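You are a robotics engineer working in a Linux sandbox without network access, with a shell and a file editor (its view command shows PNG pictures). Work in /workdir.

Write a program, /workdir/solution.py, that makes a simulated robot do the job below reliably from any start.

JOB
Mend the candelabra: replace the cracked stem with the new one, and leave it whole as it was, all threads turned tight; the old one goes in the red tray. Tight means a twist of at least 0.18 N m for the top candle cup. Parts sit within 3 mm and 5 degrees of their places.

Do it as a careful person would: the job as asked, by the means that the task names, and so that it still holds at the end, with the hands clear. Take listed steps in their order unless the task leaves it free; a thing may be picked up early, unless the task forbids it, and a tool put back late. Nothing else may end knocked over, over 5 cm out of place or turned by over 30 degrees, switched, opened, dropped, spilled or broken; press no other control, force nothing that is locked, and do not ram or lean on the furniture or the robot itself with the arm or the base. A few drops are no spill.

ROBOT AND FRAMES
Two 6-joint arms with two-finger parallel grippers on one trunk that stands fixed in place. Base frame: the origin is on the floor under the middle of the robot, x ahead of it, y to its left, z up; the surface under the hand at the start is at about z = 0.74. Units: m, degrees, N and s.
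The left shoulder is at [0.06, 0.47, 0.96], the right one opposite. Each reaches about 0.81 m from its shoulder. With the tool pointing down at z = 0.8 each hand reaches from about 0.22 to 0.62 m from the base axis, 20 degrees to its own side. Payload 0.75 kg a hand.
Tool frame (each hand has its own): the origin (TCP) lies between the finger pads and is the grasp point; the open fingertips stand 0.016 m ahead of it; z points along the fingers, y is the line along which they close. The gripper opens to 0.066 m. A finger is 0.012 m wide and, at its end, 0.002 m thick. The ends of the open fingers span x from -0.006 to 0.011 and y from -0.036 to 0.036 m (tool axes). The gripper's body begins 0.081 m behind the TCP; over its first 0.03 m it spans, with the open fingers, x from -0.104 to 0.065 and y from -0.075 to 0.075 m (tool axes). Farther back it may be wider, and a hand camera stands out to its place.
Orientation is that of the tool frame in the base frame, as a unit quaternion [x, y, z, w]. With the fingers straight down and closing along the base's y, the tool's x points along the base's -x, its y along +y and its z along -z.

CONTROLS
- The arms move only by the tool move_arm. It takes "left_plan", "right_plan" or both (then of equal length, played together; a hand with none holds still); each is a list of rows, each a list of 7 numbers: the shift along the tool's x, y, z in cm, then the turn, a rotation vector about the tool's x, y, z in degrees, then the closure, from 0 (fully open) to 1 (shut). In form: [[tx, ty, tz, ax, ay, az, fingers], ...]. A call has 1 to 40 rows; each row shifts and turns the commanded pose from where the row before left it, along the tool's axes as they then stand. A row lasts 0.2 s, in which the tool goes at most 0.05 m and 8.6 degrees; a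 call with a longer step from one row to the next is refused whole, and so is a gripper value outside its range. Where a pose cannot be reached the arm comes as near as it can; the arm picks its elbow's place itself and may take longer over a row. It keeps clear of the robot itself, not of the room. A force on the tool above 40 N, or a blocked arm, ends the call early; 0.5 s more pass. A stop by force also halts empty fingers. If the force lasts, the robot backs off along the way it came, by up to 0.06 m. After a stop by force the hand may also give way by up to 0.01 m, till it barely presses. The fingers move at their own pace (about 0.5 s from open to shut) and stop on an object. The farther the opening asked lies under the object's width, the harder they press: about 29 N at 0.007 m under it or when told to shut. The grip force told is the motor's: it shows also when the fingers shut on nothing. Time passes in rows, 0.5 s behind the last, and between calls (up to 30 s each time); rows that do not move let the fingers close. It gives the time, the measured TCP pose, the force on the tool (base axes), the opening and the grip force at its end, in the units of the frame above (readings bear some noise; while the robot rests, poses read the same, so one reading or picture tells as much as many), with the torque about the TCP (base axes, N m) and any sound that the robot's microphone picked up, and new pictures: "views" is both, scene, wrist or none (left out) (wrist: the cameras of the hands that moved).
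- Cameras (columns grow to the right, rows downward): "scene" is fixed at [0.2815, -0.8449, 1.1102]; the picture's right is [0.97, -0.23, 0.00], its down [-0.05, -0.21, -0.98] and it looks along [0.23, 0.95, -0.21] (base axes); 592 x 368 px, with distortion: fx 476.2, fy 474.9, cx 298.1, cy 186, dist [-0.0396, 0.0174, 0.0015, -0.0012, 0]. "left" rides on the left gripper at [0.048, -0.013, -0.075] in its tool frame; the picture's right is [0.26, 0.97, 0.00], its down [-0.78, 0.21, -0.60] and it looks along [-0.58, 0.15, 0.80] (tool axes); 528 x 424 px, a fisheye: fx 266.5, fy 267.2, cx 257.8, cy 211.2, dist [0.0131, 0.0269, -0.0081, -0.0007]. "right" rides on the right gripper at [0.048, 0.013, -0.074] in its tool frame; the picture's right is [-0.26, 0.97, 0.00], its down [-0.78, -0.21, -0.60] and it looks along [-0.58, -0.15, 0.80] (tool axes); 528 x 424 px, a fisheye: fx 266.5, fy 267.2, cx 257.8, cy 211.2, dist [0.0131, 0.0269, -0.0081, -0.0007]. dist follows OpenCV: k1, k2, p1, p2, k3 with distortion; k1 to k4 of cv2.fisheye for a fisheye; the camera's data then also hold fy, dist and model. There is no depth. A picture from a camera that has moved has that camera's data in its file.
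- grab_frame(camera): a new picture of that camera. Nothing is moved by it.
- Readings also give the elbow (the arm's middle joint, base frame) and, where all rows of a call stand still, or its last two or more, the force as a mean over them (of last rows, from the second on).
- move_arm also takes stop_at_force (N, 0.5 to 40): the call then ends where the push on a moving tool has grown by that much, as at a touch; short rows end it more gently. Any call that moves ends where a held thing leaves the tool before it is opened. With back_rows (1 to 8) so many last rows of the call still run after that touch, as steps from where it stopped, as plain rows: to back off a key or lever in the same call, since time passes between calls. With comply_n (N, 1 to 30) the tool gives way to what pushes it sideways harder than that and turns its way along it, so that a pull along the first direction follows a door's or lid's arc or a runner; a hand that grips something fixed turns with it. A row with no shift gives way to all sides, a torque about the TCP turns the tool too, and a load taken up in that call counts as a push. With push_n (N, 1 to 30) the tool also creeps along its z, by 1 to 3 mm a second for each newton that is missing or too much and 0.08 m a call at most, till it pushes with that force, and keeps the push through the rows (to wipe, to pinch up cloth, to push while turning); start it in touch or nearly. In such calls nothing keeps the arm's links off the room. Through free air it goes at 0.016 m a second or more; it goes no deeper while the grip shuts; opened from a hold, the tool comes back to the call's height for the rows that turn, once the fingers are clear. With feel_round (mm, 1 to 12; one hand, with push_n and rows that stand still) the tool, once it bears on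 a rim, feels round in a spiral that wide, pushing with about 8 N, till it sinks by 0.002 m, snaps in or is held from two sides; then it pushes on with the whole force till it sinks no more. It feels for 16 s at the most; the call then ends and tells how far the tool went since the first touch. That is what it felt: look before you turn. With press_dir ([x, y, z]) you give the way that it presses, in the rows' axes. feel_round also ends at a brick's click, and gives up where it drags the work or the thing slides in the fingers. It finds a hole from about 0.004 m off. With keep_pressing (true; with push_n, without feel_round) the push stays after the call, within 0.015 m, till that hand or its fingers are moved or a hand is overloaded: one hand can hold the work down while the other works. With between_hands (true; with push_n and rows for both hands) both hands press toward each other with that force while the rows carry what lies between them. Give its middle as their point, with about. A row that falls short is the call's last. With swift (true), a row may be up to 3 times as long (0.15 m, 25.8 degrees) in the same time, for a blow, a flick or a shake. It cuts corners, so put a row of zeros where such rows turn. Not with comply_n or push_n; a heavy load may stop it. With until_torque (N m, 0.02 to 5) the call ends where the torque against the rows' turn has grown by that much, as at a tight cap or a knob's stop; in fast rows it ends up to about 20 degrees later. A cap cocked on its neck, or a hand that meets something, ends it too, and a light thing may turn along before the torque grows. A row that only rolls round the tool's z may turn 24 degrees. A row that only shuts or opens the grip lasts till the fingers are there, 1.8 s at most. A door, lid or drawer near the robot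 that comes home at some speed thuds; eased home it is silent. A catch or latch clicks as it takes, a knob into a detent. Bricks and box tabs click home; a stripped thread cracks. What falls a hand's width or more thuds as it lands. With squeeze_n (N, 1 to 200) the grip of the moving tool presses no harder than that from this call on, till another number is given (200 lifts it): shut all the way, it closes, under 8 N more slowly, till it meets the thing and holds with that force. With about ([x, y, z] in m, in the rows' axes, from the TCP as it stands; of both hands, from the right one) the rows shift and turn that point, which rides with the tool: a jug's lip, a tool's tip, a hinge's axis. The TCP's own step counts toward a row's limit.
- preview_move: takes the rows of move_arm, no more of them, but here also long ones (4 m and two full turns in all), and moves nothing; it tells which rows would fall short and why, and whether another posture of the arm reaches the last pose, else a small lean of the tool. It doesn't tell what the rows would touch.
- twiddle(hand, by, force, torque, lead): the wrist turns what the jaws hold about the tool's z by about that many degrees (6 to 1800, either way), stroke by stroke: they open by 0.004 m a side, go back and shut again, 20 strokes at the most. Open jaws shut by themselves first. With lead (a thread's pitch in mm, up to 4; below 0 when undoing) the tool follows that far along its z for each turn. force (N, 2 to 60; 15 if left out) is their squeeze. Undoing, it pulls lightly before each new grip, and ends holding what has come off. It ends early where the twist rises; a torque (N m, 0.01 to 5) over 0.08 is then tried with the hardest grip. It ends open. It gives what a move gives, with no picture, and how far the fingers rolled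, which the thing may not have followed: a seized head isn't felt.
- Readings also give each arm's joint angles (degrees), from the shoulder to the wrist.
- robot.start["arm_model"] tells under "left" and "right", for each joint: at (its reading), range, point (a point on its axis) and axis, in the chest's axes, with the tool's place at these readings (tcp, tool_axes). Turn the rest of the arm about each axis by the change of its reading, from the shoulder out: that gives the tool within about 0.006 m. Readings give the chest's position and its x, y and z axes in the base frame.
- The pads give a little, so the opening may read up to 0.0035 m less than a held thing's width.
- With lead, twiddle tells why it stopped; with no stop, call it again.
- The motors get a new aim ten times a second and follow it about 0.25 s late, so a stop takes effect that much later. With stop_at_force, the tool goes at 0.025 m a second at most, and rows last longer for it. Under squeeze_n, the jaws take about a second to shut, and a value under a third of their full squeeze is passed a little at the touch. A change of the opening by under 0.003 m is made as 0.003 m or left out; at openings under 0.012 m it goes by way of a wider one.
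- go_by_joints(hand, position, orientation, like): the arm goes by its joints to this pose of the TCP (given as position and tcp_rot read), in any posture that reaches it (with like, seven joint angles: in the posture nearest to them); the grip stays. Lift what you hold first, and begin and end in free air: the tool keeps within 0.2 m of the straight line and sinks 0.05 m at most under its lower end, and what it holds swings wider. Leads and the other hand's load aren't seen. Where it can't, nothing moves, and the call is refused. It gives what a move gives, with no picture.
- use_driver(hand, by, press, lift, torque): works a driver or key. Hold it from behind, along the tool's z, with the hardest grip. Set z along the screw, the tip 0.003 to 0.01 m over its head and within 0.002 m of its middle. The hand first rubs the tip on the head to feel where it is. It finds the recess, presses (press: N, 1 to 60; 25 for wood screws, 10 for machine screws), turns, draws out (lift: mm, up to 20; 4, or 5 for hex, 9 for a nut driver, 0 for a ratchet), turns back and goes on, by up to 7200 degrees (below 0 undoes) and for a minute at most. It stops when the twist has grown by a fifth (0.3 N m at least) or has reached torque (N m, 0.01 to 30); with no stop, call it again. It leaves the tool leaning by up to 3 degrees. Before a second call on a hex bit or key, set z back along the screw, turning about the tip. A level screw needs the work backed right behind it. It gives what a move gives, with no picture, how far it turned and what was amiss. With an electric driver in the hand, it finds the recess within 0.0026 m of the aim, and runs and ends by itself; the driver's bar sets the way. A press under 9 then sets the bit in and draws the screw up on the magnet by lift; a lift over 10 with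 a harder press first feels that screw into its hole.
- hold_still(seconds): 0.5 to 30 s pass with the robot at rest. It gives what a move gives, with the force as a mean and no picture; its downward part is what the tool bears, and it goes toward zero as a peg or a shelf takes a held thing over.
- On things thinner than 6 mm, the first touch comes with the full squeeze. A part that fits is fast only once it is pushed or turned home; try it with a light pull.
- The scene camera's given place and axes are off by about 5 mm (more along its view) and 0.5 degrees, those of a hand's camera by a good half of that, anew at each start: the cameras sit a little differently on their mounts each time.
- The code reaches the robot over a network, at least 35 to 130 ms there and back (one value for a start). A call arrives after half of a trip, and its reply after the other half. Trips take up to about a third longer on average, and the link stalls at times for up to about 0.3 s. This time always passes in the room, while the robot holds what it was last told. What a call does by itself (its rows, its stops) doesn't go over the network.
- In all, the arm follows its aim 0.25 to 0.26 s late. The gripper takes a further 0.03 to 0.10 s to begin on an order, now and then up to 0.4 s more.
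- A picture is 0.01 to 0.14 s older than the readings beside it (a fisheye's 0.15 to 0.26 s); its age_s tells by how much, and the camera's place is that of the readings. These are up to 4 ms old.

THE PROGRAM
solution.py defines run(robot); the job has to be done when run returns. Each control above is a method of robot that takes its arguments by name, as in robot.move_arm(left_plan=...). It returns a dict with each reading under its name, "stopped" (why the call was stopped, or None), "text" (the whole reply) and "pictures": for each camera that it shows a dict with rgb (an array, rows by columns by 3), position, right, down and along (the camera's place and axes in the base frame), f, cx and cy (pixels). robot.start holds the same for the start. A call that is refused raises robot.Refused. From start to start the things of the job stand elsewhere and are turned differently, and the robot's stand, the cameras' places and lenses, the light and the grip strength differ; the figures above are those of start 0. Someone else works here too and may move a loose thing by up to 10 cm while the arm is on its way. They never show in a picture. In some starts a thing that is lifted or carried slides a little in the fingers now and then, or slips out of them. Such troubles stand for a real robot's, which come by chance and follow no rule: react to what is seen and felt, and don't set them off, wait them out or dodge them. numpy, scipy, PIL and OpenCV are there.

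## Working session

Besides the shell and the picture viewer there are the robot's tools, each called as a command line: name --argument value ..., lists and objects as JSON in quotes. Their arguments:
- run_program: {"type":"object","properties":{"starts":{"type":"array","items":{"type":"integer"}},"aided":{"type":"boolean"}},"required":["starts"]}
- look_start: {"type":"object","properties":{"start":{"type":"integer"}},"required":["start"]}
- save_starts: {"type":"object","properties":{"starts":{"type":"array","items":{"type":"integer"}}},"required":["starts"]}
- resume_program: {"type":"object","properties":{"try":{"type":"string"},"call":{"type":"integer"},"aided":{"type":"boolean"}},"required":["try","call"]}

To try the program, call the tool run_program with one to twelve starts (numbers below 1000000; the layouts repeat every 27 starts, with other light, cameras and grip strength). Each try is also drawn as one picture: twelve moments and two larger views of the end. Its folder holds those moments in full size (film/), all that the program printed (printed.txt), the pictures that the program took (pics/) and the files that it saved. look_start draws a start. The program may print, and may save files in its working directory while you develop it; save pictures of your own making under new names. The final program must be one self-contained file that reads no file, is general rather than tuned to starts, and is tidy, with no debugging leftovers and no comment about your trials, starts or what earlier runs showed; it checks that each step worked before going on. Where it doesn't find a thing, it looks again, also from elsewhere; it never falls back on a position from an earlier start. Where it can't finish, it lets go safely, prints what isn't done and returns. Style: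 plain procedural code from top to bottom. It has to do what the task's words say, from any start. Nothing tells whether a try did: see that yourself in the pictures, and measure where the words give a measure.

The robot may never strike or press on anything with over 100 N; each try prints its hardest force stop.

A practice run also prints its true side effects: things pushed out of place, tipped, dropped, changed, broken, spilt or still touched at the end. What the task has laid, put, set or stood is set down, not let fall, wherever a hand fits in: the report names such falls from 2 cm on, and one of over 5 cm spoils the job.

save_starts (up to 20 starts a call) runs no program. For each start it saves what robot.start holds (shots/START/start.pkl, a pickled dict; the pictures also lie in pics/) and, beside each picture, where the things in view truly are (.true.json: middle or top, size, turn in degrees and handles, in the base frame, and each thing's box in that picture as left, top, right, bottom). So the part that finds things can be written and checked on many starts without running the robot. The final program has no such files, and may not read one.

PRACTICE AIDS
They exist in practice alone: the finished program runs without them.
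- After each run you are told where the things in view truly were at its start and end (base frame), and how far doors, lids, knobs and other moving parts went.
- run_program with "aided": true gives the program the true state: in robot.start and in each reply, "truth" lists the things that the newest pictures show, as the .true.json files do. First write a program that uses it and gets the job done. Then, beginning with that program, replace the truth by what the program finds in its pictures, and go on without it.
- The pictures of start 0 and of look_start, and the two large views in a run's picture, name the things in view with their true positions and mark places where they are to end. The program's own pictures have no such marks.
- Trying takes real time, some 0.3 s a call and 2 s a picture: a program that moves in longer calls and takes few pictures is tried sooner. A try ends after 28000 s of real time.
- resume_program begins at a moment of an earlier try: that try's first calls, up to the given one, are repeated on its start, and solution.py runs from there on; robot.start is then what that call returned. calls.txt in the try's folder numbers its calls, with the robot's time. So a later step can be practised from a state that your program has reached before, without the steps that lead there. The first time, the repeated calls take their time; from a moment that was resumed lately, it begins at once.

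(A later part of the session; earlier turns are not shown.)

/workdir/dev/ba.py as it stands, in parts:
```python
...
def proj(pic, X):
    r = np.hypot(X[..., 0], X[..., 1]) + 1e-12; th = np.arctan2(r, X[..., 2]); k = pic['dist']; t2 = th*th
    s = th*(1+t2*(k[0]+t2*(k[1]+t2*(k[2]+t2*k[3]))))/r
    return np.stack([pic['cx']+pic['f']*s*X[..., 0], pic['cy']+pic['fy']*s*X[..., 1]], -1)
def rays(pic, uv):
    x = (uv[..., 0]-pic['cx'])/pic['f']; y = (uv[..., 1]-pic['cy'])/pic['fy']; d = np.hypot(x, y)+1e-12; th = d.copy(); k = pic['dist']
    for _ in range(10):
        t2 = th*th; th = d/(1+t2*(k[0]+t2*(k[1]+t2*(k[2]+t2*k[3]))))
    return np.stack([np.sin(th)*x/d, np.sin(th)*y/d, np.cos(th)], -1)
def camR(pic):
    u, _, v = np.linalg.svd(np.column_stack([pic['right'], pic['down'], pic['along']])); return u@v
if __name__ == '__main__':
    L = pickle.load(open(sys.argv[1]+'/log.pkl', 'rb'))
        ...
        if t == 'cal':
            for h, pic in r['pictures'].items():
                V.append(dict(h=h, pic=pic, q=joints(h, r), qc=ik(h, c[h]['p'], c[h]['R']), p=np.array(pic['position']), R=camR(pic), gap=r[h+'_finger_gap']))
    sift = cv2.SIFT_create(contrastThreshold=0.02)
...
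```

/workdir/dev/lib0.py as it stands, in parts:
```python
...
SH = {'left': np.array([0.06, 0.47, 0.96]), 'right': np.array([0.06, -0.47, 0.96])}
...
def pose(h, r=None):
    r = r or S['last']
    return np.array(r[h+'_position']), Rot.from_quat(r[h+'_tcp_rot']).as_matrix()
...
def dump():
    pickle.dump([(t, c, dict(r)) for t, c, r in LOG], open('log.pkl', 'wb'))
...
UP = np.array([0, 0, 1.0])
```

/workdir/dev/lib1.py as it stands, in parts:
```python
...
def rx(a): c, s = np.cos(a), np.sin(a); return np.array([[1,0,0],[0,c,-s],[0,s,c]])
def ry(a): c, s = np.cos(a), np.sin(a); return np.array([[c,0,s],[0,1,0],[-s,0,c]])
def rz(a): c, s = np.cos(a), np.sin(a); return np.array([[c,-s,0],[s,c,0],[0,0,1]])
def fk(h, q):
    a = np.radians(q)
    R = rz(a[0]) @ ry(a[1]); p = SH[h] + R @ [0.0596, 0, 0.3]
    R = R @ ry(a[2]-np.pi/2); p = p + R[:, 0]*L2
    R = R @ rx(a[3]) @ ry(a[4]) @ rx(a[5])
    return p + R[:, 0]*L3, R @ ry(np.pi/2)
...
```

```bash
cd /workdir; cat > dev/ba2.py <<'EOF'
import sys; sys.path.insert(0, 'dev')
from ba import *
V, X, ci, pi, ob = pickle.load(open(sys.argv[1]+'/ba.pkl', 'rb'))
V = [v for v in V if v['n'] > 40]
def levers(q):
    a = np.radians(q)
    R = ry(a[1]); up = (R @ [0.0596, 0, 0.3])[0]
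    R = R @ ry(a[2]-np.pi/2); fo = R[0, 0]; ax3 = R[:, 0]
    R = R @ rx(a[3]); ax4 = R[:, 1]; R = R @ ry(a[4]) @ rx(a[5])
    tq = np.cross(R[:, 0], [0, 0, -1.0]); tq2 = np.cross(R[:, 2], [0, 0, -1.0])
    return up/0.3, fo, R[0, 0], tq@ax3, tq@ax4, tq2@R[:, 0]
for v in V:
    p, R = fk(v['h'], v['q']); v['mp'] = R.T@(v['p']-p); v['mR'] = R.T@v['R']; v['lev'] = levers(v['q'])
def model(x, v):
    y = x[7:25] if v['h'] == 'left' else x[25:43]; u, f, t, t3, t4, t5 = v['lev']
    q = v['q']+y[:6]+np.array([0, y[6]*u+y[7]*(f+0.25*t), y[8]*(f+0.25*t), y[9]*t3, y[10]*t4, y[11]*t5])
    p, R = fk(v['h'], q)
    return p+R@(v['mp']+y[12:15]/1000), R@Rot.from_rotvec(y[15:18], degrees=True).as_matrix()@v['mR']
def errs(x):
    G = Rot.from_rotvec(x[:3], degrees=True).as_matrix(); o = np.array([0.35, 0, 1.0]); E = []
    for v in V:
        p, R = model(x, v); A = rz(np.radians(v['q'][0])).T
        E.append(np.r_[A@(o+G@(v['pt']-o)*(1+x[6]/100)+x[3:6]/1000-p)*1000, A@Rot.from_matrix(G@v['Rt']@R.T).as_rotvec(degrees=True)])
    return np.array(E)
for sag in [1e-3, 2]:
    sig = np.r_[[100]*7, ([5]*6+[sag]*6+[3]*3+[0.3]*3)*2]
    s = least_squares(lambda x: np.r_[(errs(x)/[1, 1, 1, .15, .15, .15]).ravel(), x/sig], np.zeros(43), loss='soft_l1')
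    print(s.cost, s.x[:7]); print(s.x[7:25].round(2)); print(s.x[25:].round(2)); E = errs(s.x); print(np.median(abs(E), 0)*1.48)
for v, e in zip(V, E): print(v['h'][0], '%3d' % v['n'], v['q'].round(0), e.round(1))
EOF
python3 dev/ba2.py runs/005_start2
```

```text
154.75773576416134 [-0.256 -2.491  0.211 -3.284  0.93  -5.407  0.774]
[-0.81  1.26 -1.24  2.78  1.91  1.57 -0.    0.   -0.   -0.    0.    0.   -1.11  3.63 -0.25  0.11 -0.25 -0.01]
[ 2.38  1.13 -0.31 -7.52  0.4  -2.69  0.   -0.   -0.   -0.   -0.   -0.    7.43  5.25 -0.77  0.19 -0.2  -0.03]
[0.542 1.05  0.842 0.148 0.165 0.082]
145.9641868888334 [-0.272 -2.454  0.169 -3.581  0.243 -5.085  0.97 ]
[-0.85  1.08 -0.95  2.77  1.93  1.56 -0.13  0.38 -0.44 -0.12 -0.05  0.02 -1.03  3.57 -0.89  0.13 -0.24 -0.01]
[ 2.33  0.61  0.58 -7.57  0.63 -2.63  0.22  0.22 -0.74 -0.3  -0.55  0.05  8.04  5.57 -0.68  0.12 -0.01 -0.03]
[0.522 1.045 1.038 0.147 0.113 0.094]
l 225 [-48.  35.  44.   0.  99.   0.] [ 1.3  0.8  0.7  0.  -0.  -0. ]
l 236 [-48.  51.  16.   0. 112.  -0.] [-0.2  0.5 -2.9 -0.1  1.1  0. ]
l  62 [-48.  51.  18.  -0. 111.  60.] [ 0.2  0.4 -0.1 -0.2 -0.1  0.1]
l  69 [-48.  53.  14.   0. 113.  60.] [-0.8  0.7 -0.6 -0.3 -0.1  0.1]
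l 131 [-48.  53.  13.  -0. 113. -60.] [-2.9 -1.5 -0.8  0.4 -0.6 -0. ]
l  47 [ -48.   51.   19.   -0.  110. -120.] [ 0.4 -0.8  0.9 -0.1  0.2  0.1]
l 221 [-48.  22.  73.   0.  65.  -0.] [ 0.8  0.9  0.5  0.  -0.  -0.1]
l 183 [-48.   3. 107.   0.  34.  -0.] [ 0.1  0.7  0.1  0.  -0.  -0. ]
l  41 [-30.   8. 100. -34.  51.  65.] [-0.4  0.4  1.  -0.   0.1  0. ]
l 194 [-48.   3. 107.  -0.  34.   0.] [ 0.3  0.6  0.2  0.   0.  -0.1]
l 134 [-66.   8. 100.  33.  51. -64.] [ 0.8  1.   0.8 -0.1  0.2 -0. ]
l 202 [-48.   3. 107.  -0.  34.   0.] [ 0.1  0.6  0.1  0.1 -0.  -0. ]
l  99 [-48.  -2. 126.  -1.  20.   1.] [-0.3  0.1 -0.2 -0.  -0.  -0.1]
l 116 [-48.   4. 141.  -1. -20.   0.] [ 0.2 -0.4  1.  -0.  -0.  -0. ]
l  59 [-48.  20. 144.  -0. -45.   0.] [ 1.1 -0.6  1.5  0.1  0.3  0.5]
l  92 [-48.   5. 142.   0. -21.  -0.] [ 0.3 -0.6  0.7 -0.1  0.   0. ]
l  83 [-48.   1. 141.   0. -16.  30.] [ 0.2 -0.6 -0.  -0.1 -0.1 -0. ]
l 110 [-48.   1. 141.  -1. -16. -29.] [-0.2 -0.8  0.5 -0.1  0.1  0. ]
l 100 [-48. -10. 146.  29.  -1. -38.] [-0.3 -1.3 -0.8 -0.3 -0.2 -0. ]
l 101 [-48. -10. 146.  31.  -1. -39.] [-0.5 -0.9 -0.7 -0.   0.  -0.1]
l  96 [-48. -10. 146.  33.  -1. -41.] [-1.  -0.4 -0.8  0.2  0.3 -0.1]
r 254 [ 52.  48.  18.  -0. 109.   0.] [ 2.   1.4 -5.1  0.3  2.3 -0.4]
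r 254 [ 52.  49.  17.  -0. 110.   0.] [ 0.7  1.3 -0.7  0.5  1.1 -0.5]
r 227 [ 52.  49.  18.  -0. 110.  60.] [-0.   0.4  2.   0.1 -0.2 -0.5]
r 229 [ 52.  49.  16.  -0. 110.  60.] [-0.1  0.6 -1.2  0.1  0.  -0.5]
r  71 [ 52.  50.  17.  -0. 110. -60.] [-1.9  5.6  2.2  0.3 -0.3 -0.6]
r 254 [52. 20. 73. -0. 64.  0.] [1.8 0.7 4.3 0.3 0.3 0.3]
r 262 [ 52.   2. 107.  -1.  33.   1.] [ 0.1  0.8 -0.1 -0.1 -0.  -0. ]
r 169 [ 70.   7. 100. -35.  50.  66.] [-0.8  0.5 -0.3 -0.1 -0.1  0.1]
r 257 [ 52.   2. 107.  -0.  33.   0.] [-0.2  0.4 -0.1 -0.1 -0.1  0. ]
r  72 [ 34.   6. 100.  35.  50. -66.] [ 0.8  0.1  1.  -0.  -0.3  0.1]
r 263 [ 52.   2. 107.  -0.  33.   0.] [-0.   1.  -0.  -0.1 -0.  -0. ]
r 157 [ 52.  -3. 126.  -1.  19.   1.] [ 0.4 -0.4  0.6 -0.1 -0.  -0.1]
r 134 [ 52.   3. 141.   0. -22.  -1.] [-0.5  0.9 -0.1  0.6  0.1  0.5]
r  75 [ 52.  20. 143.   1. -47.  -1.] [ 1.4 -2.8  0.6 -0.3 -0.3 -0.1]
r 136 [ 52.   4. 142.   1. -23.  -1.] [-0.3 -1.7 -0.2 -0.2 -0.  -0.1]
r 101 [ 52.  -0. 141.   2. -18.  28.] [-0.4 -2.6 -0.2 -0.2  0.  -0.1]
r 116 [ 52.  -0. 141.   2. -18. -31.] [-1.2 -0.  -0.3 -0.1  0.1 -0. ]
r 151 [ 52. -12. 146.  33.  -1. -38.] [ 0.4 -3.2 -2.1 -0.1 -0.1  0.2]
r 136 [ 52. -12. 147.  37.  -1. -42.] [-0.2 -2.3 -1.9  0.1 -0.  -0. ]
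r 141 [ 52. -13. 147.  38.  -1. -44.] [ 0.2 -2.7 -3.2  0.  -0.1  0.1]
```

```bash
cd /workdir
cat > dev/prof.py <<'EOF'
import sys; sys.path.insert(0, 'dev')
from ba import *
L = pickle.load(open('runs/003_start1/log.pkl', 'rb'))
pics = [r['pictures']['left'] for t, c, r in L if 'left' in r.get('pictures', {})]
def rect(pic, top, bot, ztop, zbot, dist, zr, xr, s):
    a, b = rays(pic, np.array([top, bot], float))
    lat = np.cross(a, b); lat /= np.linalg.norm(lat)
    up = camR(pic).T @ UP; up -= lat*(up@lat); up /= np.linalg.norm(up)
    up = Rot.from_rotvec(lat*dist, degrees=True).apply(up)
    k = np.linalg.lstsq(np.column_stack([a, -b]), up*(ztop-zbot), rcond=None)[0]
    O = b*k[1]-up*zbot; print(O, -O@up)
    xs = np.arange(-xr, xr, 1/s); zs = np.arange(zr[1], zr[0], -1/s)
    uv = proj(pic, O+xs[None, :, None]*lat+zs[:, None, None]*up).astype(np.float32)
    im = cv2.remap(pic['rgb'], uv[..., 0], uv[..., 1], cv2.INTER_CUBIC)
    for z in range(int(zr[0]/10+1)*10, zr[1], 10):
        y = int((zr[1]-z)*s); cv2.putText(im, str(z), (0, y+4), 0, 0.4, (0, 0, 255))
        for x in range(-60, 61, 10): cv2.circle(im, (int((x+xr)*s), y), 1, (0, 255, 0), -1)
    return im
f = lambda x, y, k: (527-(x-580*k)/1.1, 423-y/1.1)
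a = rect(pics[4], f(927, 89, 1), f(869, 365, 1), 211, 0, 0, (-15, 220), 65, 4)
b = rect(pics[2], f(327, 198, 0), f(265, 452, 0), 211, 0, 0, (-15, 220), 65, 4)
c = rect(pics[5], f(1461, 244, 2), f(1414, 446, 2), 211, 131, 0, (110, 220), 35, 940/110)
cv2.imwrite('dev/m.png', np.hstack([a, b, c[:940]])[..., ::-1])
EOF
python3 dev/prof.py
```

```text
[  5.266 -97.395 202.854] 95.85933625243851
[  25.868 -181.583  199.939] 182.0986510910387
[  45.124 -209.234   93.975] 214.74236596964315
```

View /workdir/dev/m.png

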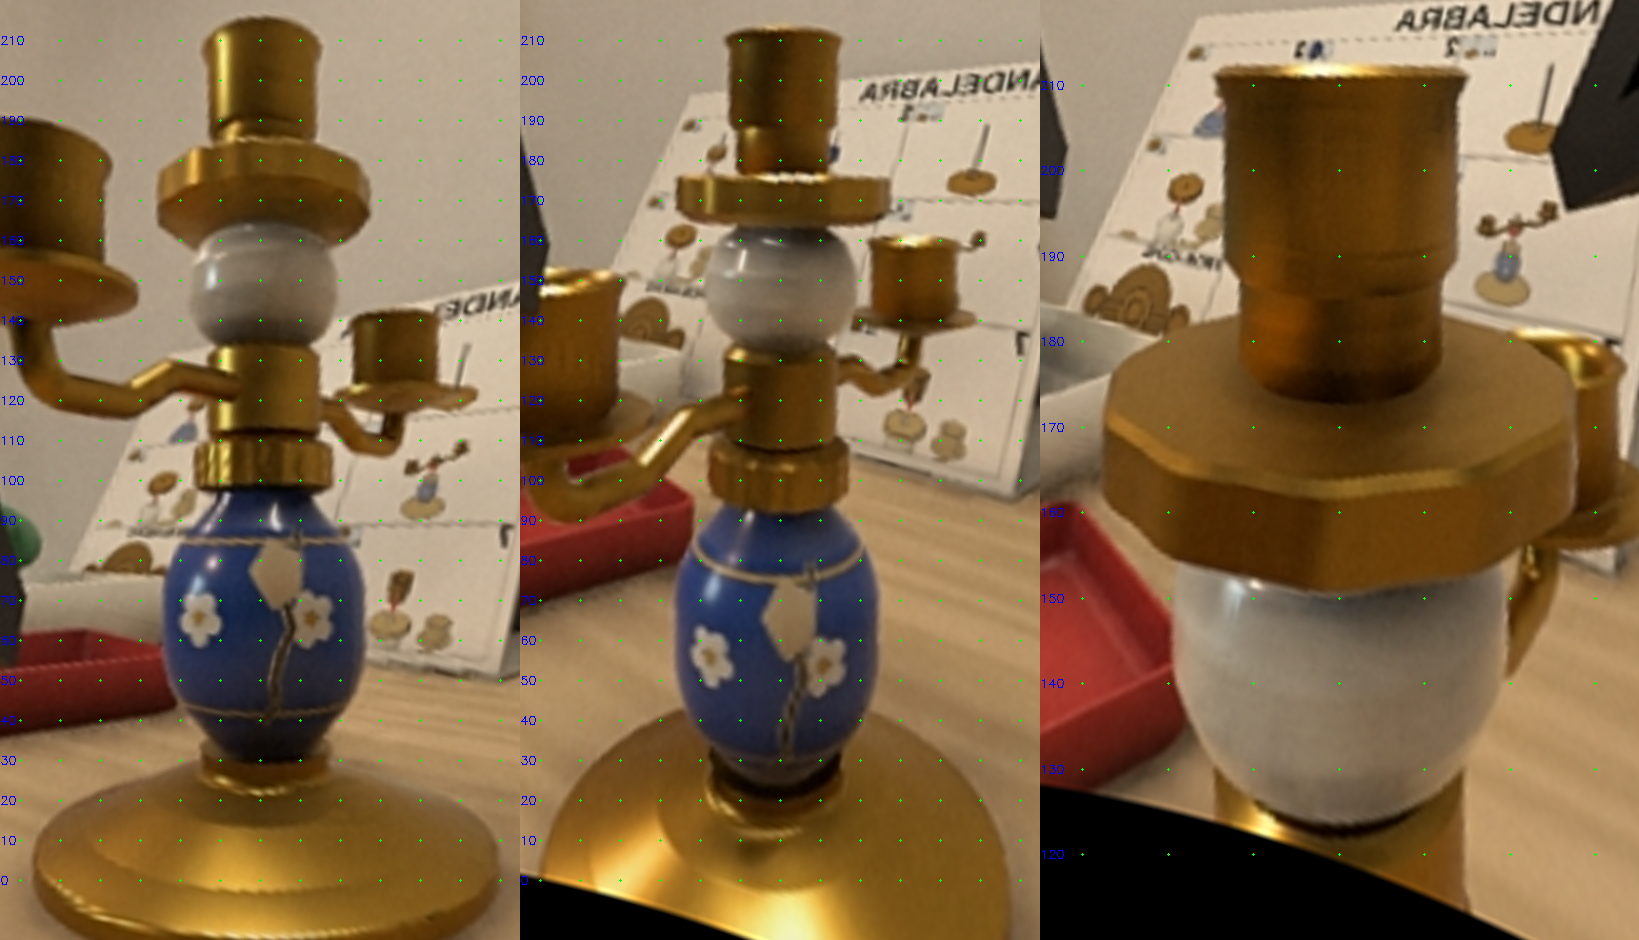

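```bash
cd /workdir; cat > dev/vis0.py <<'EOF'
import sys; sys.path.insert(0, 'dev')
from ba import *
from scipy.spatial import ConvexHull
def unit(v): return v/(np.linalg.norm(v, axis=-1, keepdims=True)+1e-12)
def project(view, X): return proj(view['pic'], (X-view['pos'])@view['rot'])
def lathe(profile, sides=36, at=(0, 0, 0)):
    a = np.arange(sides)*2*np.pi/sides
    return np.array([[r*np.cos(t), r*np.sin(t), z] for r, z in profile for t in a])+at
def solid(points, colour):
    points = np.array(points)/1000
    hull = ConvexHull(points)
    return dict(points=points, planes=np.unique(hull.equations.round(5), axis=0), colour=colour)
def placed(pieces, pos, rot=np.eye(3)):
    out = []
    for p in pieces:
        n = p['planes'][:, :3]@rot.T
        out.append(dict(p, points=p['points']@rot.T+pos, planes=np.column_stack([n, p['planes'][:, 3]-n@pos])))
    return out
def hidden(eye, P, piece, grow):
    c = piece['points'].mean(0); rad = np.linalg.norm(piece['points']-c, axis=1).max()+grow
    near = np.linalg.norm(np.cross(unit(P-eye), c-eye), axis=1) < rad
    n = piece['planes'][:, :3]; out = n@eye+piece['planes'][:, 3]-grow
    rate = (P[near]-eye)@n.T+1e-15
    t = -out/rate
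    near[near] = np.where(rate < 0, t, 0).max(1, initial=0) < np.where(rate > 0, t, 1).min(1, initial=1)
    return near
def outline(view, pieces, blockers=(), spacing=2.5):
    eye = view['pos']; P = []; T = []; K = []; I = []
    for k, piece in enumerate(pieces):
        d = piece['points']-eye; ahead = unit(d.mean(0)); u = unit(np.cross(view['rot'][:, 1], ahead)); v = np.cross(ahead, u)
        flat = np.column_stack([d@u, d@v])/np.maximum(d@ahead, 1e-3)[:, None]
        idx = cv2.convexHull((flat*1000).astype(np.float32), returnPoints=False).ravel(); idx = np.r_[idx, idx[0]]
        arc = np.r_[0, np.cumsum(np.linalg.norm(np.diff(unit(d[idx]), axis=0), axis=1))]*view['pic']['f']
        s = np.interp(np.arange(spacing/2, arc[-1], spacing), arc, np.arange(len(idx))); i = s.astype(int)
        a, b = piece['points'][idx[i]], piece['points'][idx[i+1]]
        P.append(a+(b-a)*(s-i)[:, None]); T.append(unit(b-a)); K.append(np.full(len(i), k)); I.append(np.column_stack([idx[i], idx[i+1], s-i]))
    P, T, K, I = map(np.concatenate, (P, T, K, I))
    uv = project(view, P); t = unit(project(view, P+T*1e-5)-uv); N = np.column_stack([t[:, 1], -t[:, 0]])
    H, W = view['pic']['rgb'].shape[:2]
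    ok = (uv > 4).all(1) & (uv < [W-5, H-5]).all(1) & (np.linalg.norm(uv-[view['pic']['cx'], view['pic']['cy']], axis=1) < 290)
    for k, piece in enumerate(pieces): ok &= ~hidden(eye, P, piece, 0.0004) | (K == k)
    for piece in blockers: ok &= ~hidden(eye, P, piece, 0.001)
    return dict(P=P[ok], uv=uv[ok], N=N[ok], K=K[ok], I=I[ok])
def sample(img, uv):
    uv = uv.astype(np.float32); return cv2.remap(img, uv[..., 0], uv[..., 1], cv2.INTER_LINEAR, borderMode=cv2.BORDER_REPLICATE)
def prepare(view):
    img = cv2.GaussianBlur(view['pic']['rgb'].astype(np.float32), (0, 0), 0.6)
    view['img'] = img@np.array([[1, 1, 1], [1.5, -1.5, 0], [1.2, 1.2, -2.4]], np.float32).T/3
def edges(view, o, reach):
    s = np.arange(-reach-1, reach+1.01, 0.5); N = o['N']; t = N[:, ::-1]*[1, -1]
    prof = sum(sample(view['img'], o['uv'][:, None]+N[:, None]*s[:, None]+t[:, None]*k) for k in (-1.2, 0, 1.2))/3
    g = np.linalg.norm(prof[:, 2:]-prof[:, :-2], axis=2); s = s[1:-1]
    mid = g[:, 1:-1]; peak = (mid >= g[:, :-2]) & (mid > g[:, 2:])
    j = (peak*np.sqrt(mid)/(1+(s[1:-1]/reach)**2)).argmax(1); n = np.arange(len(j))
    a, b, c = g[n, j], g[n, j+1], g[n, j+2]
    off = s[j+1]+0.25*np.clip((c-a)/np.maximum(2*b-a-c, 1e-6), -1, 1)
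    return off, peak[n, j]*np.clip((b-1.5)/5, 0, 1)
def draw(view, os_, scale=3, box=None):
    if box is None:
        uv = np.vstack([o['uv'] for o in os_]); c = (uv.min(0)+uv.max(0))/2; r = np.ptp(uv, axis=0).max()/2+10; scale = 290/r
    else: c, r = box; scale = 290/r
    M = np.array([[-scale, 0, 290+c[0]*scale], [0, -scale, 290+c[1]*scale]])
    im = cv2.warpAffine(view['pic']['rgb'], M, (580, 580), flags=cv2.INTER_CUBIC)
    for o, col in zip(os_, [(0, 255, 0), (255, 0, 255), (0, 255, 255)]):
        for p in o['uv']@M[:, :2].T+M[:, 2]: cv2.circle(im, (int(round(p[0])), int(round(p[1]))), 1, col, -1)
    return im
def sheet(ims, cols=3, out='dev/m.png', scale=1):
    ims = list(ims)
    while len(ims) % cols: ims.append(np.zeros_like(ims[0]))
    W = np.vstack([np.hstack(ims[i:i+cols]) for i in range(0, len(ims), cols)])
    cv2.imwrite(out, cv2.resize(W, None, fx=scale, fy=scale, interpolation=cv2.INTER_AREA)[..., ::-1])
EOF
cat > dev/prof2.py <<'EOF'
import sys; sys.path.insert(0, 'dev')
from vis0 import *
V = pickle.load(open('runs/005_start2/ba.pkl', 'rb'))[0]
x = np.array([-0.256, -2.491, 0.211, -3.284, 0.93, -5.407, 0.774]); G = Rot.from_rotvec(x[:3], degrees=True).as_matrix(); o = np.array([0.35, 0, 1.0])
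V = [v for v in V if v['n'] > 40 and v['gap'] > 0.06]
for v in V:
    v['pos'] = o+G@(v['pt']-o)*(1+x[6]/100)+x[3:6]/1000; v['rot'] = G@v['Rt']; prepare(v)
    hsv = cv2.cvtColor(cv2.GaussianBlur(v['pic']['rgb'], (0, 0), 1.5), cv2.COLOR_RGB2HSV)
    v['dark'] = cv2.dilate(cv2.morphologyEx(((hsv[..., 2] < 62) & (hsv[..., 1] < 130)).astype(np.uint8), cv2.MORPH_OPEN, np.ones((7, 7))), np.ones((11, 11)))
PR = {
 'foot': [[(57,0),(58,1.5),(58,3.5),(56,5.5),(44,12),(22,19)], 36, (0,0,0)],
 'neck': [[(14,22),(16,25),(16,28)], 36, (0,0,0)],
 'stem': [[(11.5,0),(17,6),(22,15),(24.7,25),(25.2,33),(24.3,43),(21,52),(16,59.5),(11.5,65)], 36, (0,0,28)],
 'collar': [[(16,0),(17.3,1.5),(17.3,12.5),(16,14)], 36, (0,0,93)],
 'hub': [[(13.7,0),(13.7,24)], 36, (0,0,107)],
 'ball': [[(10,0),(15,4.5),(18,10),(19,16),(18,22),(15,27.5),(10,32)], 36, (0,0,131)],
 'pan': [[(26,0),(27.3,1.2),(27.3,10.8),(26,12)], 12, (0,0,163)],
 'cup0': [[(10.5,0),(11.7,1.2),(11.7,12)], 36, (0,0,175)],
 'cup1': [[(11.7,12),(13.6,14),(13.6,33)], 36, (0,0,175)],
 'cup2': [[(13.6,33),(14.8,36)], 36, (0,0,175)],
}
for s, n in [(76, 'a'), (-76, 'b')]:
    PR['sauc'+n] = [[(21,25),(21,27)], 36, (s,0,107)]; PR['sc1'+n] = [[(13.6,27),(13.6,44)], 36, (s,0,107)]; PR['sc2'+n] = [[(13.6,44),(14.8,47)], 36, (s,0,107)]
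names = list(PR); prof = [np.array(PR[n][0], float) for n in names]; prof0 = [p.copy() for p in prof]
start = np.r_[0, np.cumsum([len(p) for p in prof])]
C = np.array([0.449, 0.038, 0.74]); RC = rz(np.radians(-14)); armx = 0
def model(): return placed([solid(lathe(p, PR[n][1], np.array(PR[n][2])+[np.sign(PR[n][2][0])*armx, 0, 0]), 0) for n, p in zip(names, prof)], C, RC)
nv = len(V); npar = 6+6*nv+2*start[-1]+1; acc = np.zeros(npar)
for it in range(26):
    M = model(); reach = max(2, 12*0.8**it); H = np.zeros((npar, npar)); b = np.zeros(npar); allr = []
    for i, v in enumerate(V):
        o = outline(v, M); v['o'] = o; off, w = edges(v, o, reach); w = w*(1-v['dark'][o['uv'][:, 1].astype(int), o['uv'][:, 0].astype(int)])
        g = np.column_stack([((project(v, o['P']+1e-5*e)-o['uv'])*o['N']).sum(1)*100 for e in np.eye(3)])
        Jm = np.zeros((len(off), npar)); Jm[:, :3] = g; Jm[:, 3:6] = np.cross((o['P']-C-UP*.1)*1000, g)*np.pi/180
        Jm[:, 6+6*i:9+6*i] = g; Jm[:, 9+6*i:12+6*i] = np.cross((o['P']-v['pos'])*1000, g)*np.pi/180
        for k, n in enumerate(names):
            m = np.where(o['K'] == k)[0]; rad = unit((o['P'][m]-C-RC@PR[n][2]/1000)*[1, 1, 0])
            for col, ww in [(0, 1-o['I'][m, 2]), (1, o['I'][m, 2])]:
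                j = 6+6*nv+2*(start[k]+o['I'][m, col].astype(int)//PR[n][1])
                Jm[m, j] += ww*(g[m]*rad).sum(1); Jm[m, j+1] += ww*g[m, 2]
            Jm[m, -1] = g[m]@RC[:, 0]*np.sign(PR[n][2][0])
        w2 = w/(1+(off/(reach*0.25))**2)**2; H += Jm.T@(Jm*w2[:, None]); b += Jm.T@(off*w2); allr.append(off[w > 0.5])
    sp = np.full((start[-1], 2), 0.7 if it > 11 else 1e-3); sp[:, 1] *= 0.5
    for k, n in enumerate(names):
        if n in ('stem', 'ball', 'collar', 'hub', 'pan', 'cup0'): sp[start[k]:start[k+1], 1] = 1e-3
    sp[0, 1] = sp[start[10]-1, 1] = 1e-3
    sig = np.r_[[100]*6, np.tile([1.5]*3+[0.3]*3, nv)*(1 if it > 5 else 0.01), sp.ravel(), 1]
    dx = np.linalg.solve(H+np.diag(1/sig**2), b-acc/sig**2); acc += dx
    for i, v in enumerate(V):
        Rg = Rot.from_rotvec(-dx[3:6], degrees=True).as_matrix(); v['pos'] = C+UP*.1+Rg@(v['pos']-C-UP*.1)-(dx[:3]+dx[6+6*i:9+6*i])/1000
        v['rot'] = Rot.from_rotvec(-dx[9+6*i:12+6*i], degrees=True).as_matrix()@Rg@v['rot']
    for k in range(len(names)): prof[k] += dx[6+6*nv+2*start[k]:6+6*nv+2*start[k+1]].reshape(-1, 2)
    armx += dx[-1]
print(np.median(abs(np.concatenate(allr))), acc[:6], armx)
for n, p in zip(names, prof): print(n, p.round(1).tolist())
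pickle.dump(V, open('dev/V2.pkl', 'wb'))
sheet([draw(V[i], [V[i]['o']]) for i in (2, 8, 14, 23, 28, 33)])
EOF
time python3 dev/prof2.py
```

```text
0.2888432890176773 [-1.263 -2.152 -2.211 -0.122  0.548  0.108] -0.12987344642454188
foot [[57.6, -0.0], [58.1, 1.4], [58.0, 3.5], [57.7, 6.2], [43.9, 11.9], [22.0, 19.0]]
neck [[14.4, 21.8], [16.5, 25.0], [16.1, 28.0]]
stem [[11.5, -0.0], [18.3, 6.0], [23.7, 15.0], [26.1, 25.0], [25.9, 33.0], [25.5, 43.0], [21.0, 52.0], [16.0, 59.5], [11.2, 65.0]]
collar [[15.3, 0.0], [17.6, 1.5], [17.8, 12.5], [15.9, 14.0]]
hub [[14.5, -0.0], [14.6, 24.0]]
ball [[10.2, -0.0], [16.6, 4.5], [19.4, 10.0], [19.9, 16.0], [18.8, 22.0], [15.2, 27.5], [9.5, 32.0]]
pan [[25.1, 0.0], [27.3, 1.2], [28.3, 10.8], [25.8, 12.0]]
cup0 [[10.6, -0.0], [12.1, 1.2], [12.3, 12.0]]
cup1 [[11.9, 11.9], [14.3, 13.9], [14.0, 33.0]]
cup2 [[14.2, 33.0], [15.2, 36.0]]
sauca [[21.2, 24.7], [20.6, 27.0]]
sc1a [[14.0, 27.0], [13.8, 44.0]]
sc2a [[13.9, 44.0], [15.3, 46.9]]
saucb [[21.0, 24.9], [20.6, 27.0]]
sc1b [[14.3, 27.0], [14.2, 44.0]]
sc2b [[14.2, 43.9], [15.8, 46.8]]
real	0m9.684s
user	0m17.833s
sys	0m0.497s
```

View /workdir/dev/m.png

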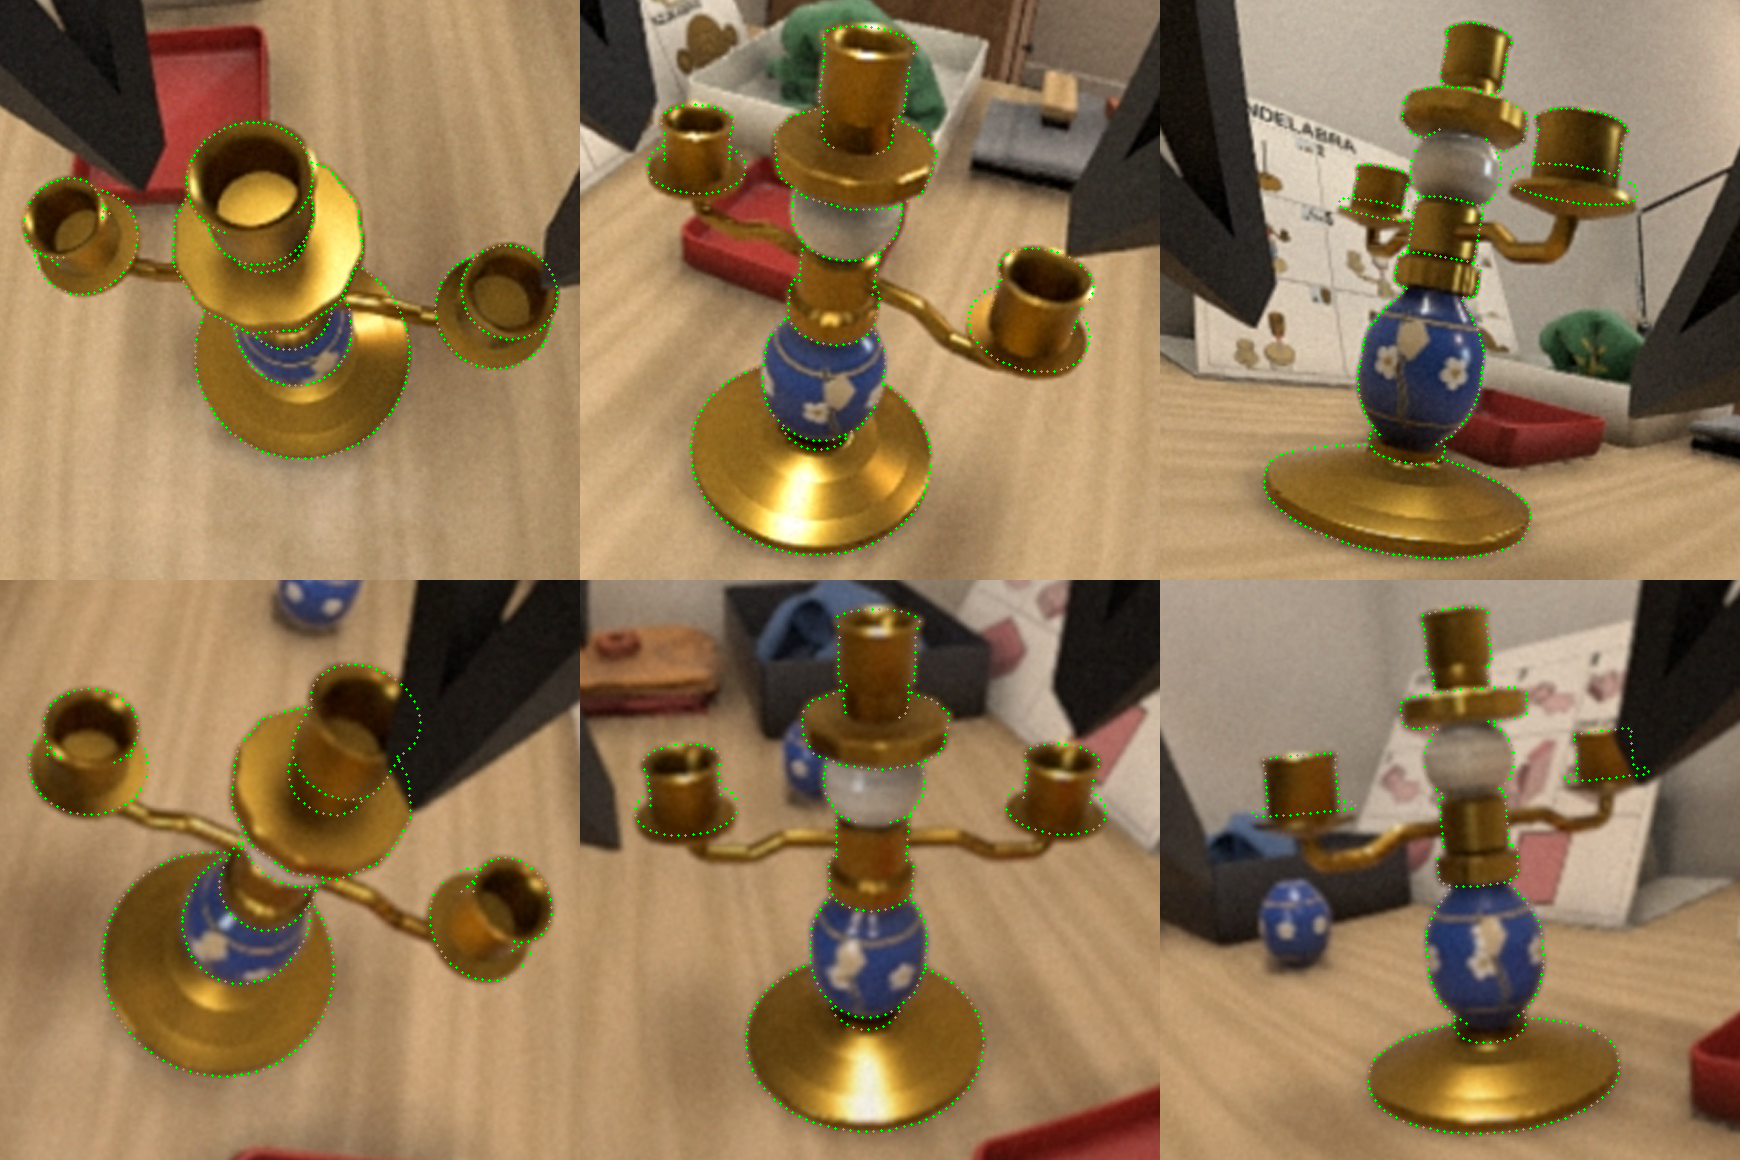

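```bash
cd /workdir; cat > dev/fing.py <<'EOF'
import sys; sys.path.insert(0, 'dev')
from vis0 import *
def tool_view(r, h):
    pic = r['pictures'][h]; p, R = pose(h, r)
    v = dict(pic=pic, pos=R.T@(pic['position']-p), rot=R.T@camR(pic), gap=r[h+'_finger_gap'], h=h); prepare(v); return v
if __name__ == '__main__':
  ims = []
  for h in SH:
    vs = [tool_view(pickle.load(open(f'shots/{i}/start.pkl', 'rb')), h) for i in range(27)]
    print(np.mean([v['pos'] for v in vs], 0)*1000, np.std([v['pos'] for v in vs], 0)*1000, np.std([v['rot'][:, 2] for v in vs], 0), [ (min(v['pic'][k] for v in vs), max(v['pic'][k] for v in vs)) for k in ('f', 'cx', 'cy')])
    for sy in (1, -1):
        s = 7; xs = np.arange(-35, 28, 1/s); zs = np.arange(22, -70, -1/s)
        X = np.stack(np.broadcast_arrays(xs[None], 33*sy, zs[:, None]), -1)/1000
        im = np.median([sample(v['pic']['rgb'], project(v, X)) for v in vs], 0)
        im = (255*(im/255)**0.5).astype(np.uint8)
        for z in range(-60, 21, 10):
            y = int((22-z)*s); cv2.putText(im, str(z), (0, y+4), 0, 0.4, (0, 0, 255))
            for x in range(-30, 31, 10): cv2.circle(im, (int((x+35)*s), y), 2 if x == 0 else 1, (0, 255, 0), -1)
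        ims.append(im)
  sheet(ims, 4)
EOF
python3 dev/fing.py
```

```text
[ 48.585 -12.736 -73.956] [0.869 0.876 0.172] [0.001 0.001 0.001] [(266.5, 266.5), (257.8, 257.8), (211.2, 211.2)]
[ 48.143  12.799 -74.555] [0.145 0.249 0.126] [0.001 0.001 0.001] [(266.5, 266.5), (257.8, 257.8), (211.2, 211.2)]
```

View /workdir/dev/m.png

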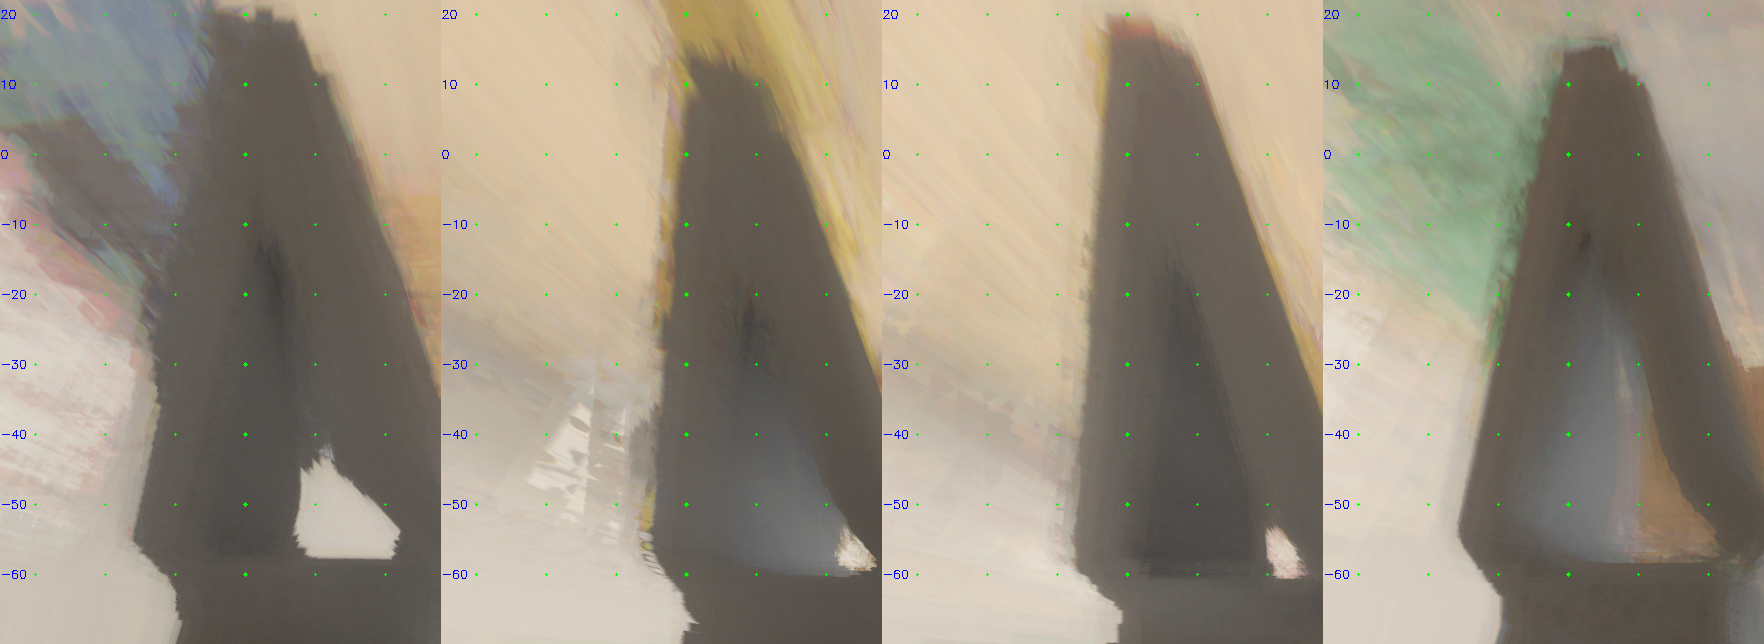

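```bash
cd /workdir; cat > dev/fing2.py <<'EOF'
import sys; sys.path.insert(0, 'dev')
from fing import *
groups = []
for i in range(27):
    s = pickle.load(open(f'shots/{i}/start.pkl', 'rb'))
    for h in SH: groups.append([tool_view(s, h)])
L = pickle.load(open('runs/005_start2/log.pkl', 'rb'))
for k, h in enumerate(SH):
    rs = [r for t, c, r in L if t == 'cal' and h in r['pictures']]
    for r in rs[-3:]+rs[-2:]*3+rs[14:16]:
        v = tool_view(r, h); v['pos'] = groups[4+k][0]['pos']; v['rot'] = groups[4+k][0]['rot']; groups[4+k].append(v)
    print([r[h+'_finger_gap'] for r in rs[-3:]])
F = np.array([(-1,0,16),(7,0,16),(-1,2,16),(7,2,16),(-22,5,-54),(16,4,-32),(18,14,-32),(-12,22,-54)], float); F0 = F.copy()
def model(gap): return [solid((F+[0, gap*500, 0])*[1, s, 1], 0) for s in (1, -1)]
ng = len(groups); npar = 6*ng+F.size; acc = np.zeros(npar)
for it in range(30):
    reach = max(2, 25*0.85**it); H = np.zeros((npar, npar)); b = np.zeros(npar); allr = []
    for i, gr in enumerate(groups):
      for v in gr:
        o = outline(v, model(v['gap'])); keep = (o['P'][:, 2] > -0.028) | ((o['P'][:, 2] > -0.050) & np.isin(o['I'][:, :2], [0, 4]).all(1)); o = {k: a[keep] for k, a in o.items()}
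        if it == 0: v['img'] = np.clip(v['img'], None, 90)*[1, 0, 0]; v['img'] = v['img'].astype(np.float32)
        if it == 18: prepare(v)
        v['o'] = o; off, w = edges(v, o, reach)
        g = np.column_stack([((project(v, o['P']+1e-5*e)-o['uv'])*o['N']).sum(1)*100 for e in np.eye(3)])
        Jm = np.zeros((len(off), npar)); Jm[:, 6*i:3+6*i] = g; Jm[:, 3+6*i:6+6*i] = np.cross((o['P']-v['pos'])*1000, g)*np.pi/180
        m = np.arange(len(off)); gs = g*np.where(o['K'][:, None] == 0, 1, [1, -1, 1])
        for col, ww in [(0, 1-o['I'][:, 2]), (1, o['I'][:, 2])]:
            for a in range(3): Jm[m, 6*ng+3*o['I'][:, col].astype(int)+a] += ww*gs[:, a]
        w2 = w/(1+(off/(reach*0.4))**2)**2; H += Jm.T@(Jm*w2[:, None]); b += Jm.T@(off*w2); allr.append(np.median(abs(off[w > 0.5])))
    sp = np.full(F.shape, 3.0); sp[:, 2] = 1e-3; sp[[0, 1], 1] = 0.3; sp[[1, 3], 2] = 1
    sig = np.r_[np.tile([3]*3+[0.3]*3, ng), sp.ravel()]
    dx = np.linalg.solve(H/reach+np.diag(1/sig**2), b/reach-acc/sig**2); acc += dx
    for i, gr in enumerate(groups):
      for v in gr:
        v['pos'] = v['pos']-dx[6*i:3+6*i]/1000; v['rot'] = Rot.from_rotvec(-dx[3+6*i:6+6*i], degrees=True).as_matrix()@v['rot']
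    F += dx[6*ng:].reshape(-1, 3)
print(np.round(allr, 2)); print(F.round(1).tolist()); A = -acc[:6*ng].reshape(-1, 6); print(A[0::2].mean(0), A[1::2].mean(0), A.std(0)); print(A[:8])
vs = [groups[0][0], groups[3][0], groups[4][2], groups[4][3], groups[5][1], groups[5][2]]
sheet([draw(v, [v['o']]) for v in vs], scale=0.8)
EOF
time python3 dev/fing2.py
```

```text
[0.066, 0.033, 0.0]
[0.066, 0.033, 0.0]
[0.08 0.06 0.08 0.11 0.11 0.11 0.14 0.97 0.14 0.97 0.14 0.97 0.14 0.97 0.12 0.11 0.12 0.11 0.22 1.   0.22 1.   0.22 1.   0.22 1.   0.09 0.11 0.09 0.08 0.09 0.08 0.09 0.07 0.1  0.09 0.09 0.1  0.09
 0.08 0.09 0.07 0.08 0.07 0.12 0.1  0.08 0.08 0.09 0.11 0.08 0.09 0.13 0.06 0.12 0.08 0.06 0.07 0.09 0.07 0.07 0.09 0.08 0.06 0.08 0.09 0.09 0.08 0.11 0.1  0.11 0.09 0.08 0.07 0.09 0.08]
[[-1.2, 0.0, 16.0], [5.8, 0.1, 16.4], [-1.0, 2.0, 16.0], [8.9, 0.3, 16.7], [-26.1, 6.8, -54.0], [17.1, 3.2, -32.0], [18.7, 21.3, -32.0], [-12.0, 22.0, -54.0]]
[-0.45   0.434 -0.35  -0.079 -0.01  -0.102] [ 0.516  0.957 -0.664  0.035  0.002  0.15 ] [2.8   1.725 2.59  0.144 0.139 0.176]
[[-6.021  2.406  1.614  0.051 -0.112 -0.312]
 [-3.907 -0.069 -0.424  0.206 -0.036 -0.092]
 [ 1.321  2.037 -4.907 -0.193  0.079 -0.094]
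 [ 4.999  2.223 -2.933  0.155 -0.051  0.181]
 [ 0.135  4.075 -0.189 -0.031 -0.251  0.043]
 [ 6.065  4.738 -1.363  0.151  0.02   0.053]
 [ 1.758  0.599  0.103 -0.015  0.135 -0.017]
 [-1.192 -0.008 -0.999 -0.003  0.06   0.253]]
real	0m10.680s
user	0m18.765s
sys	0m0.398s
```

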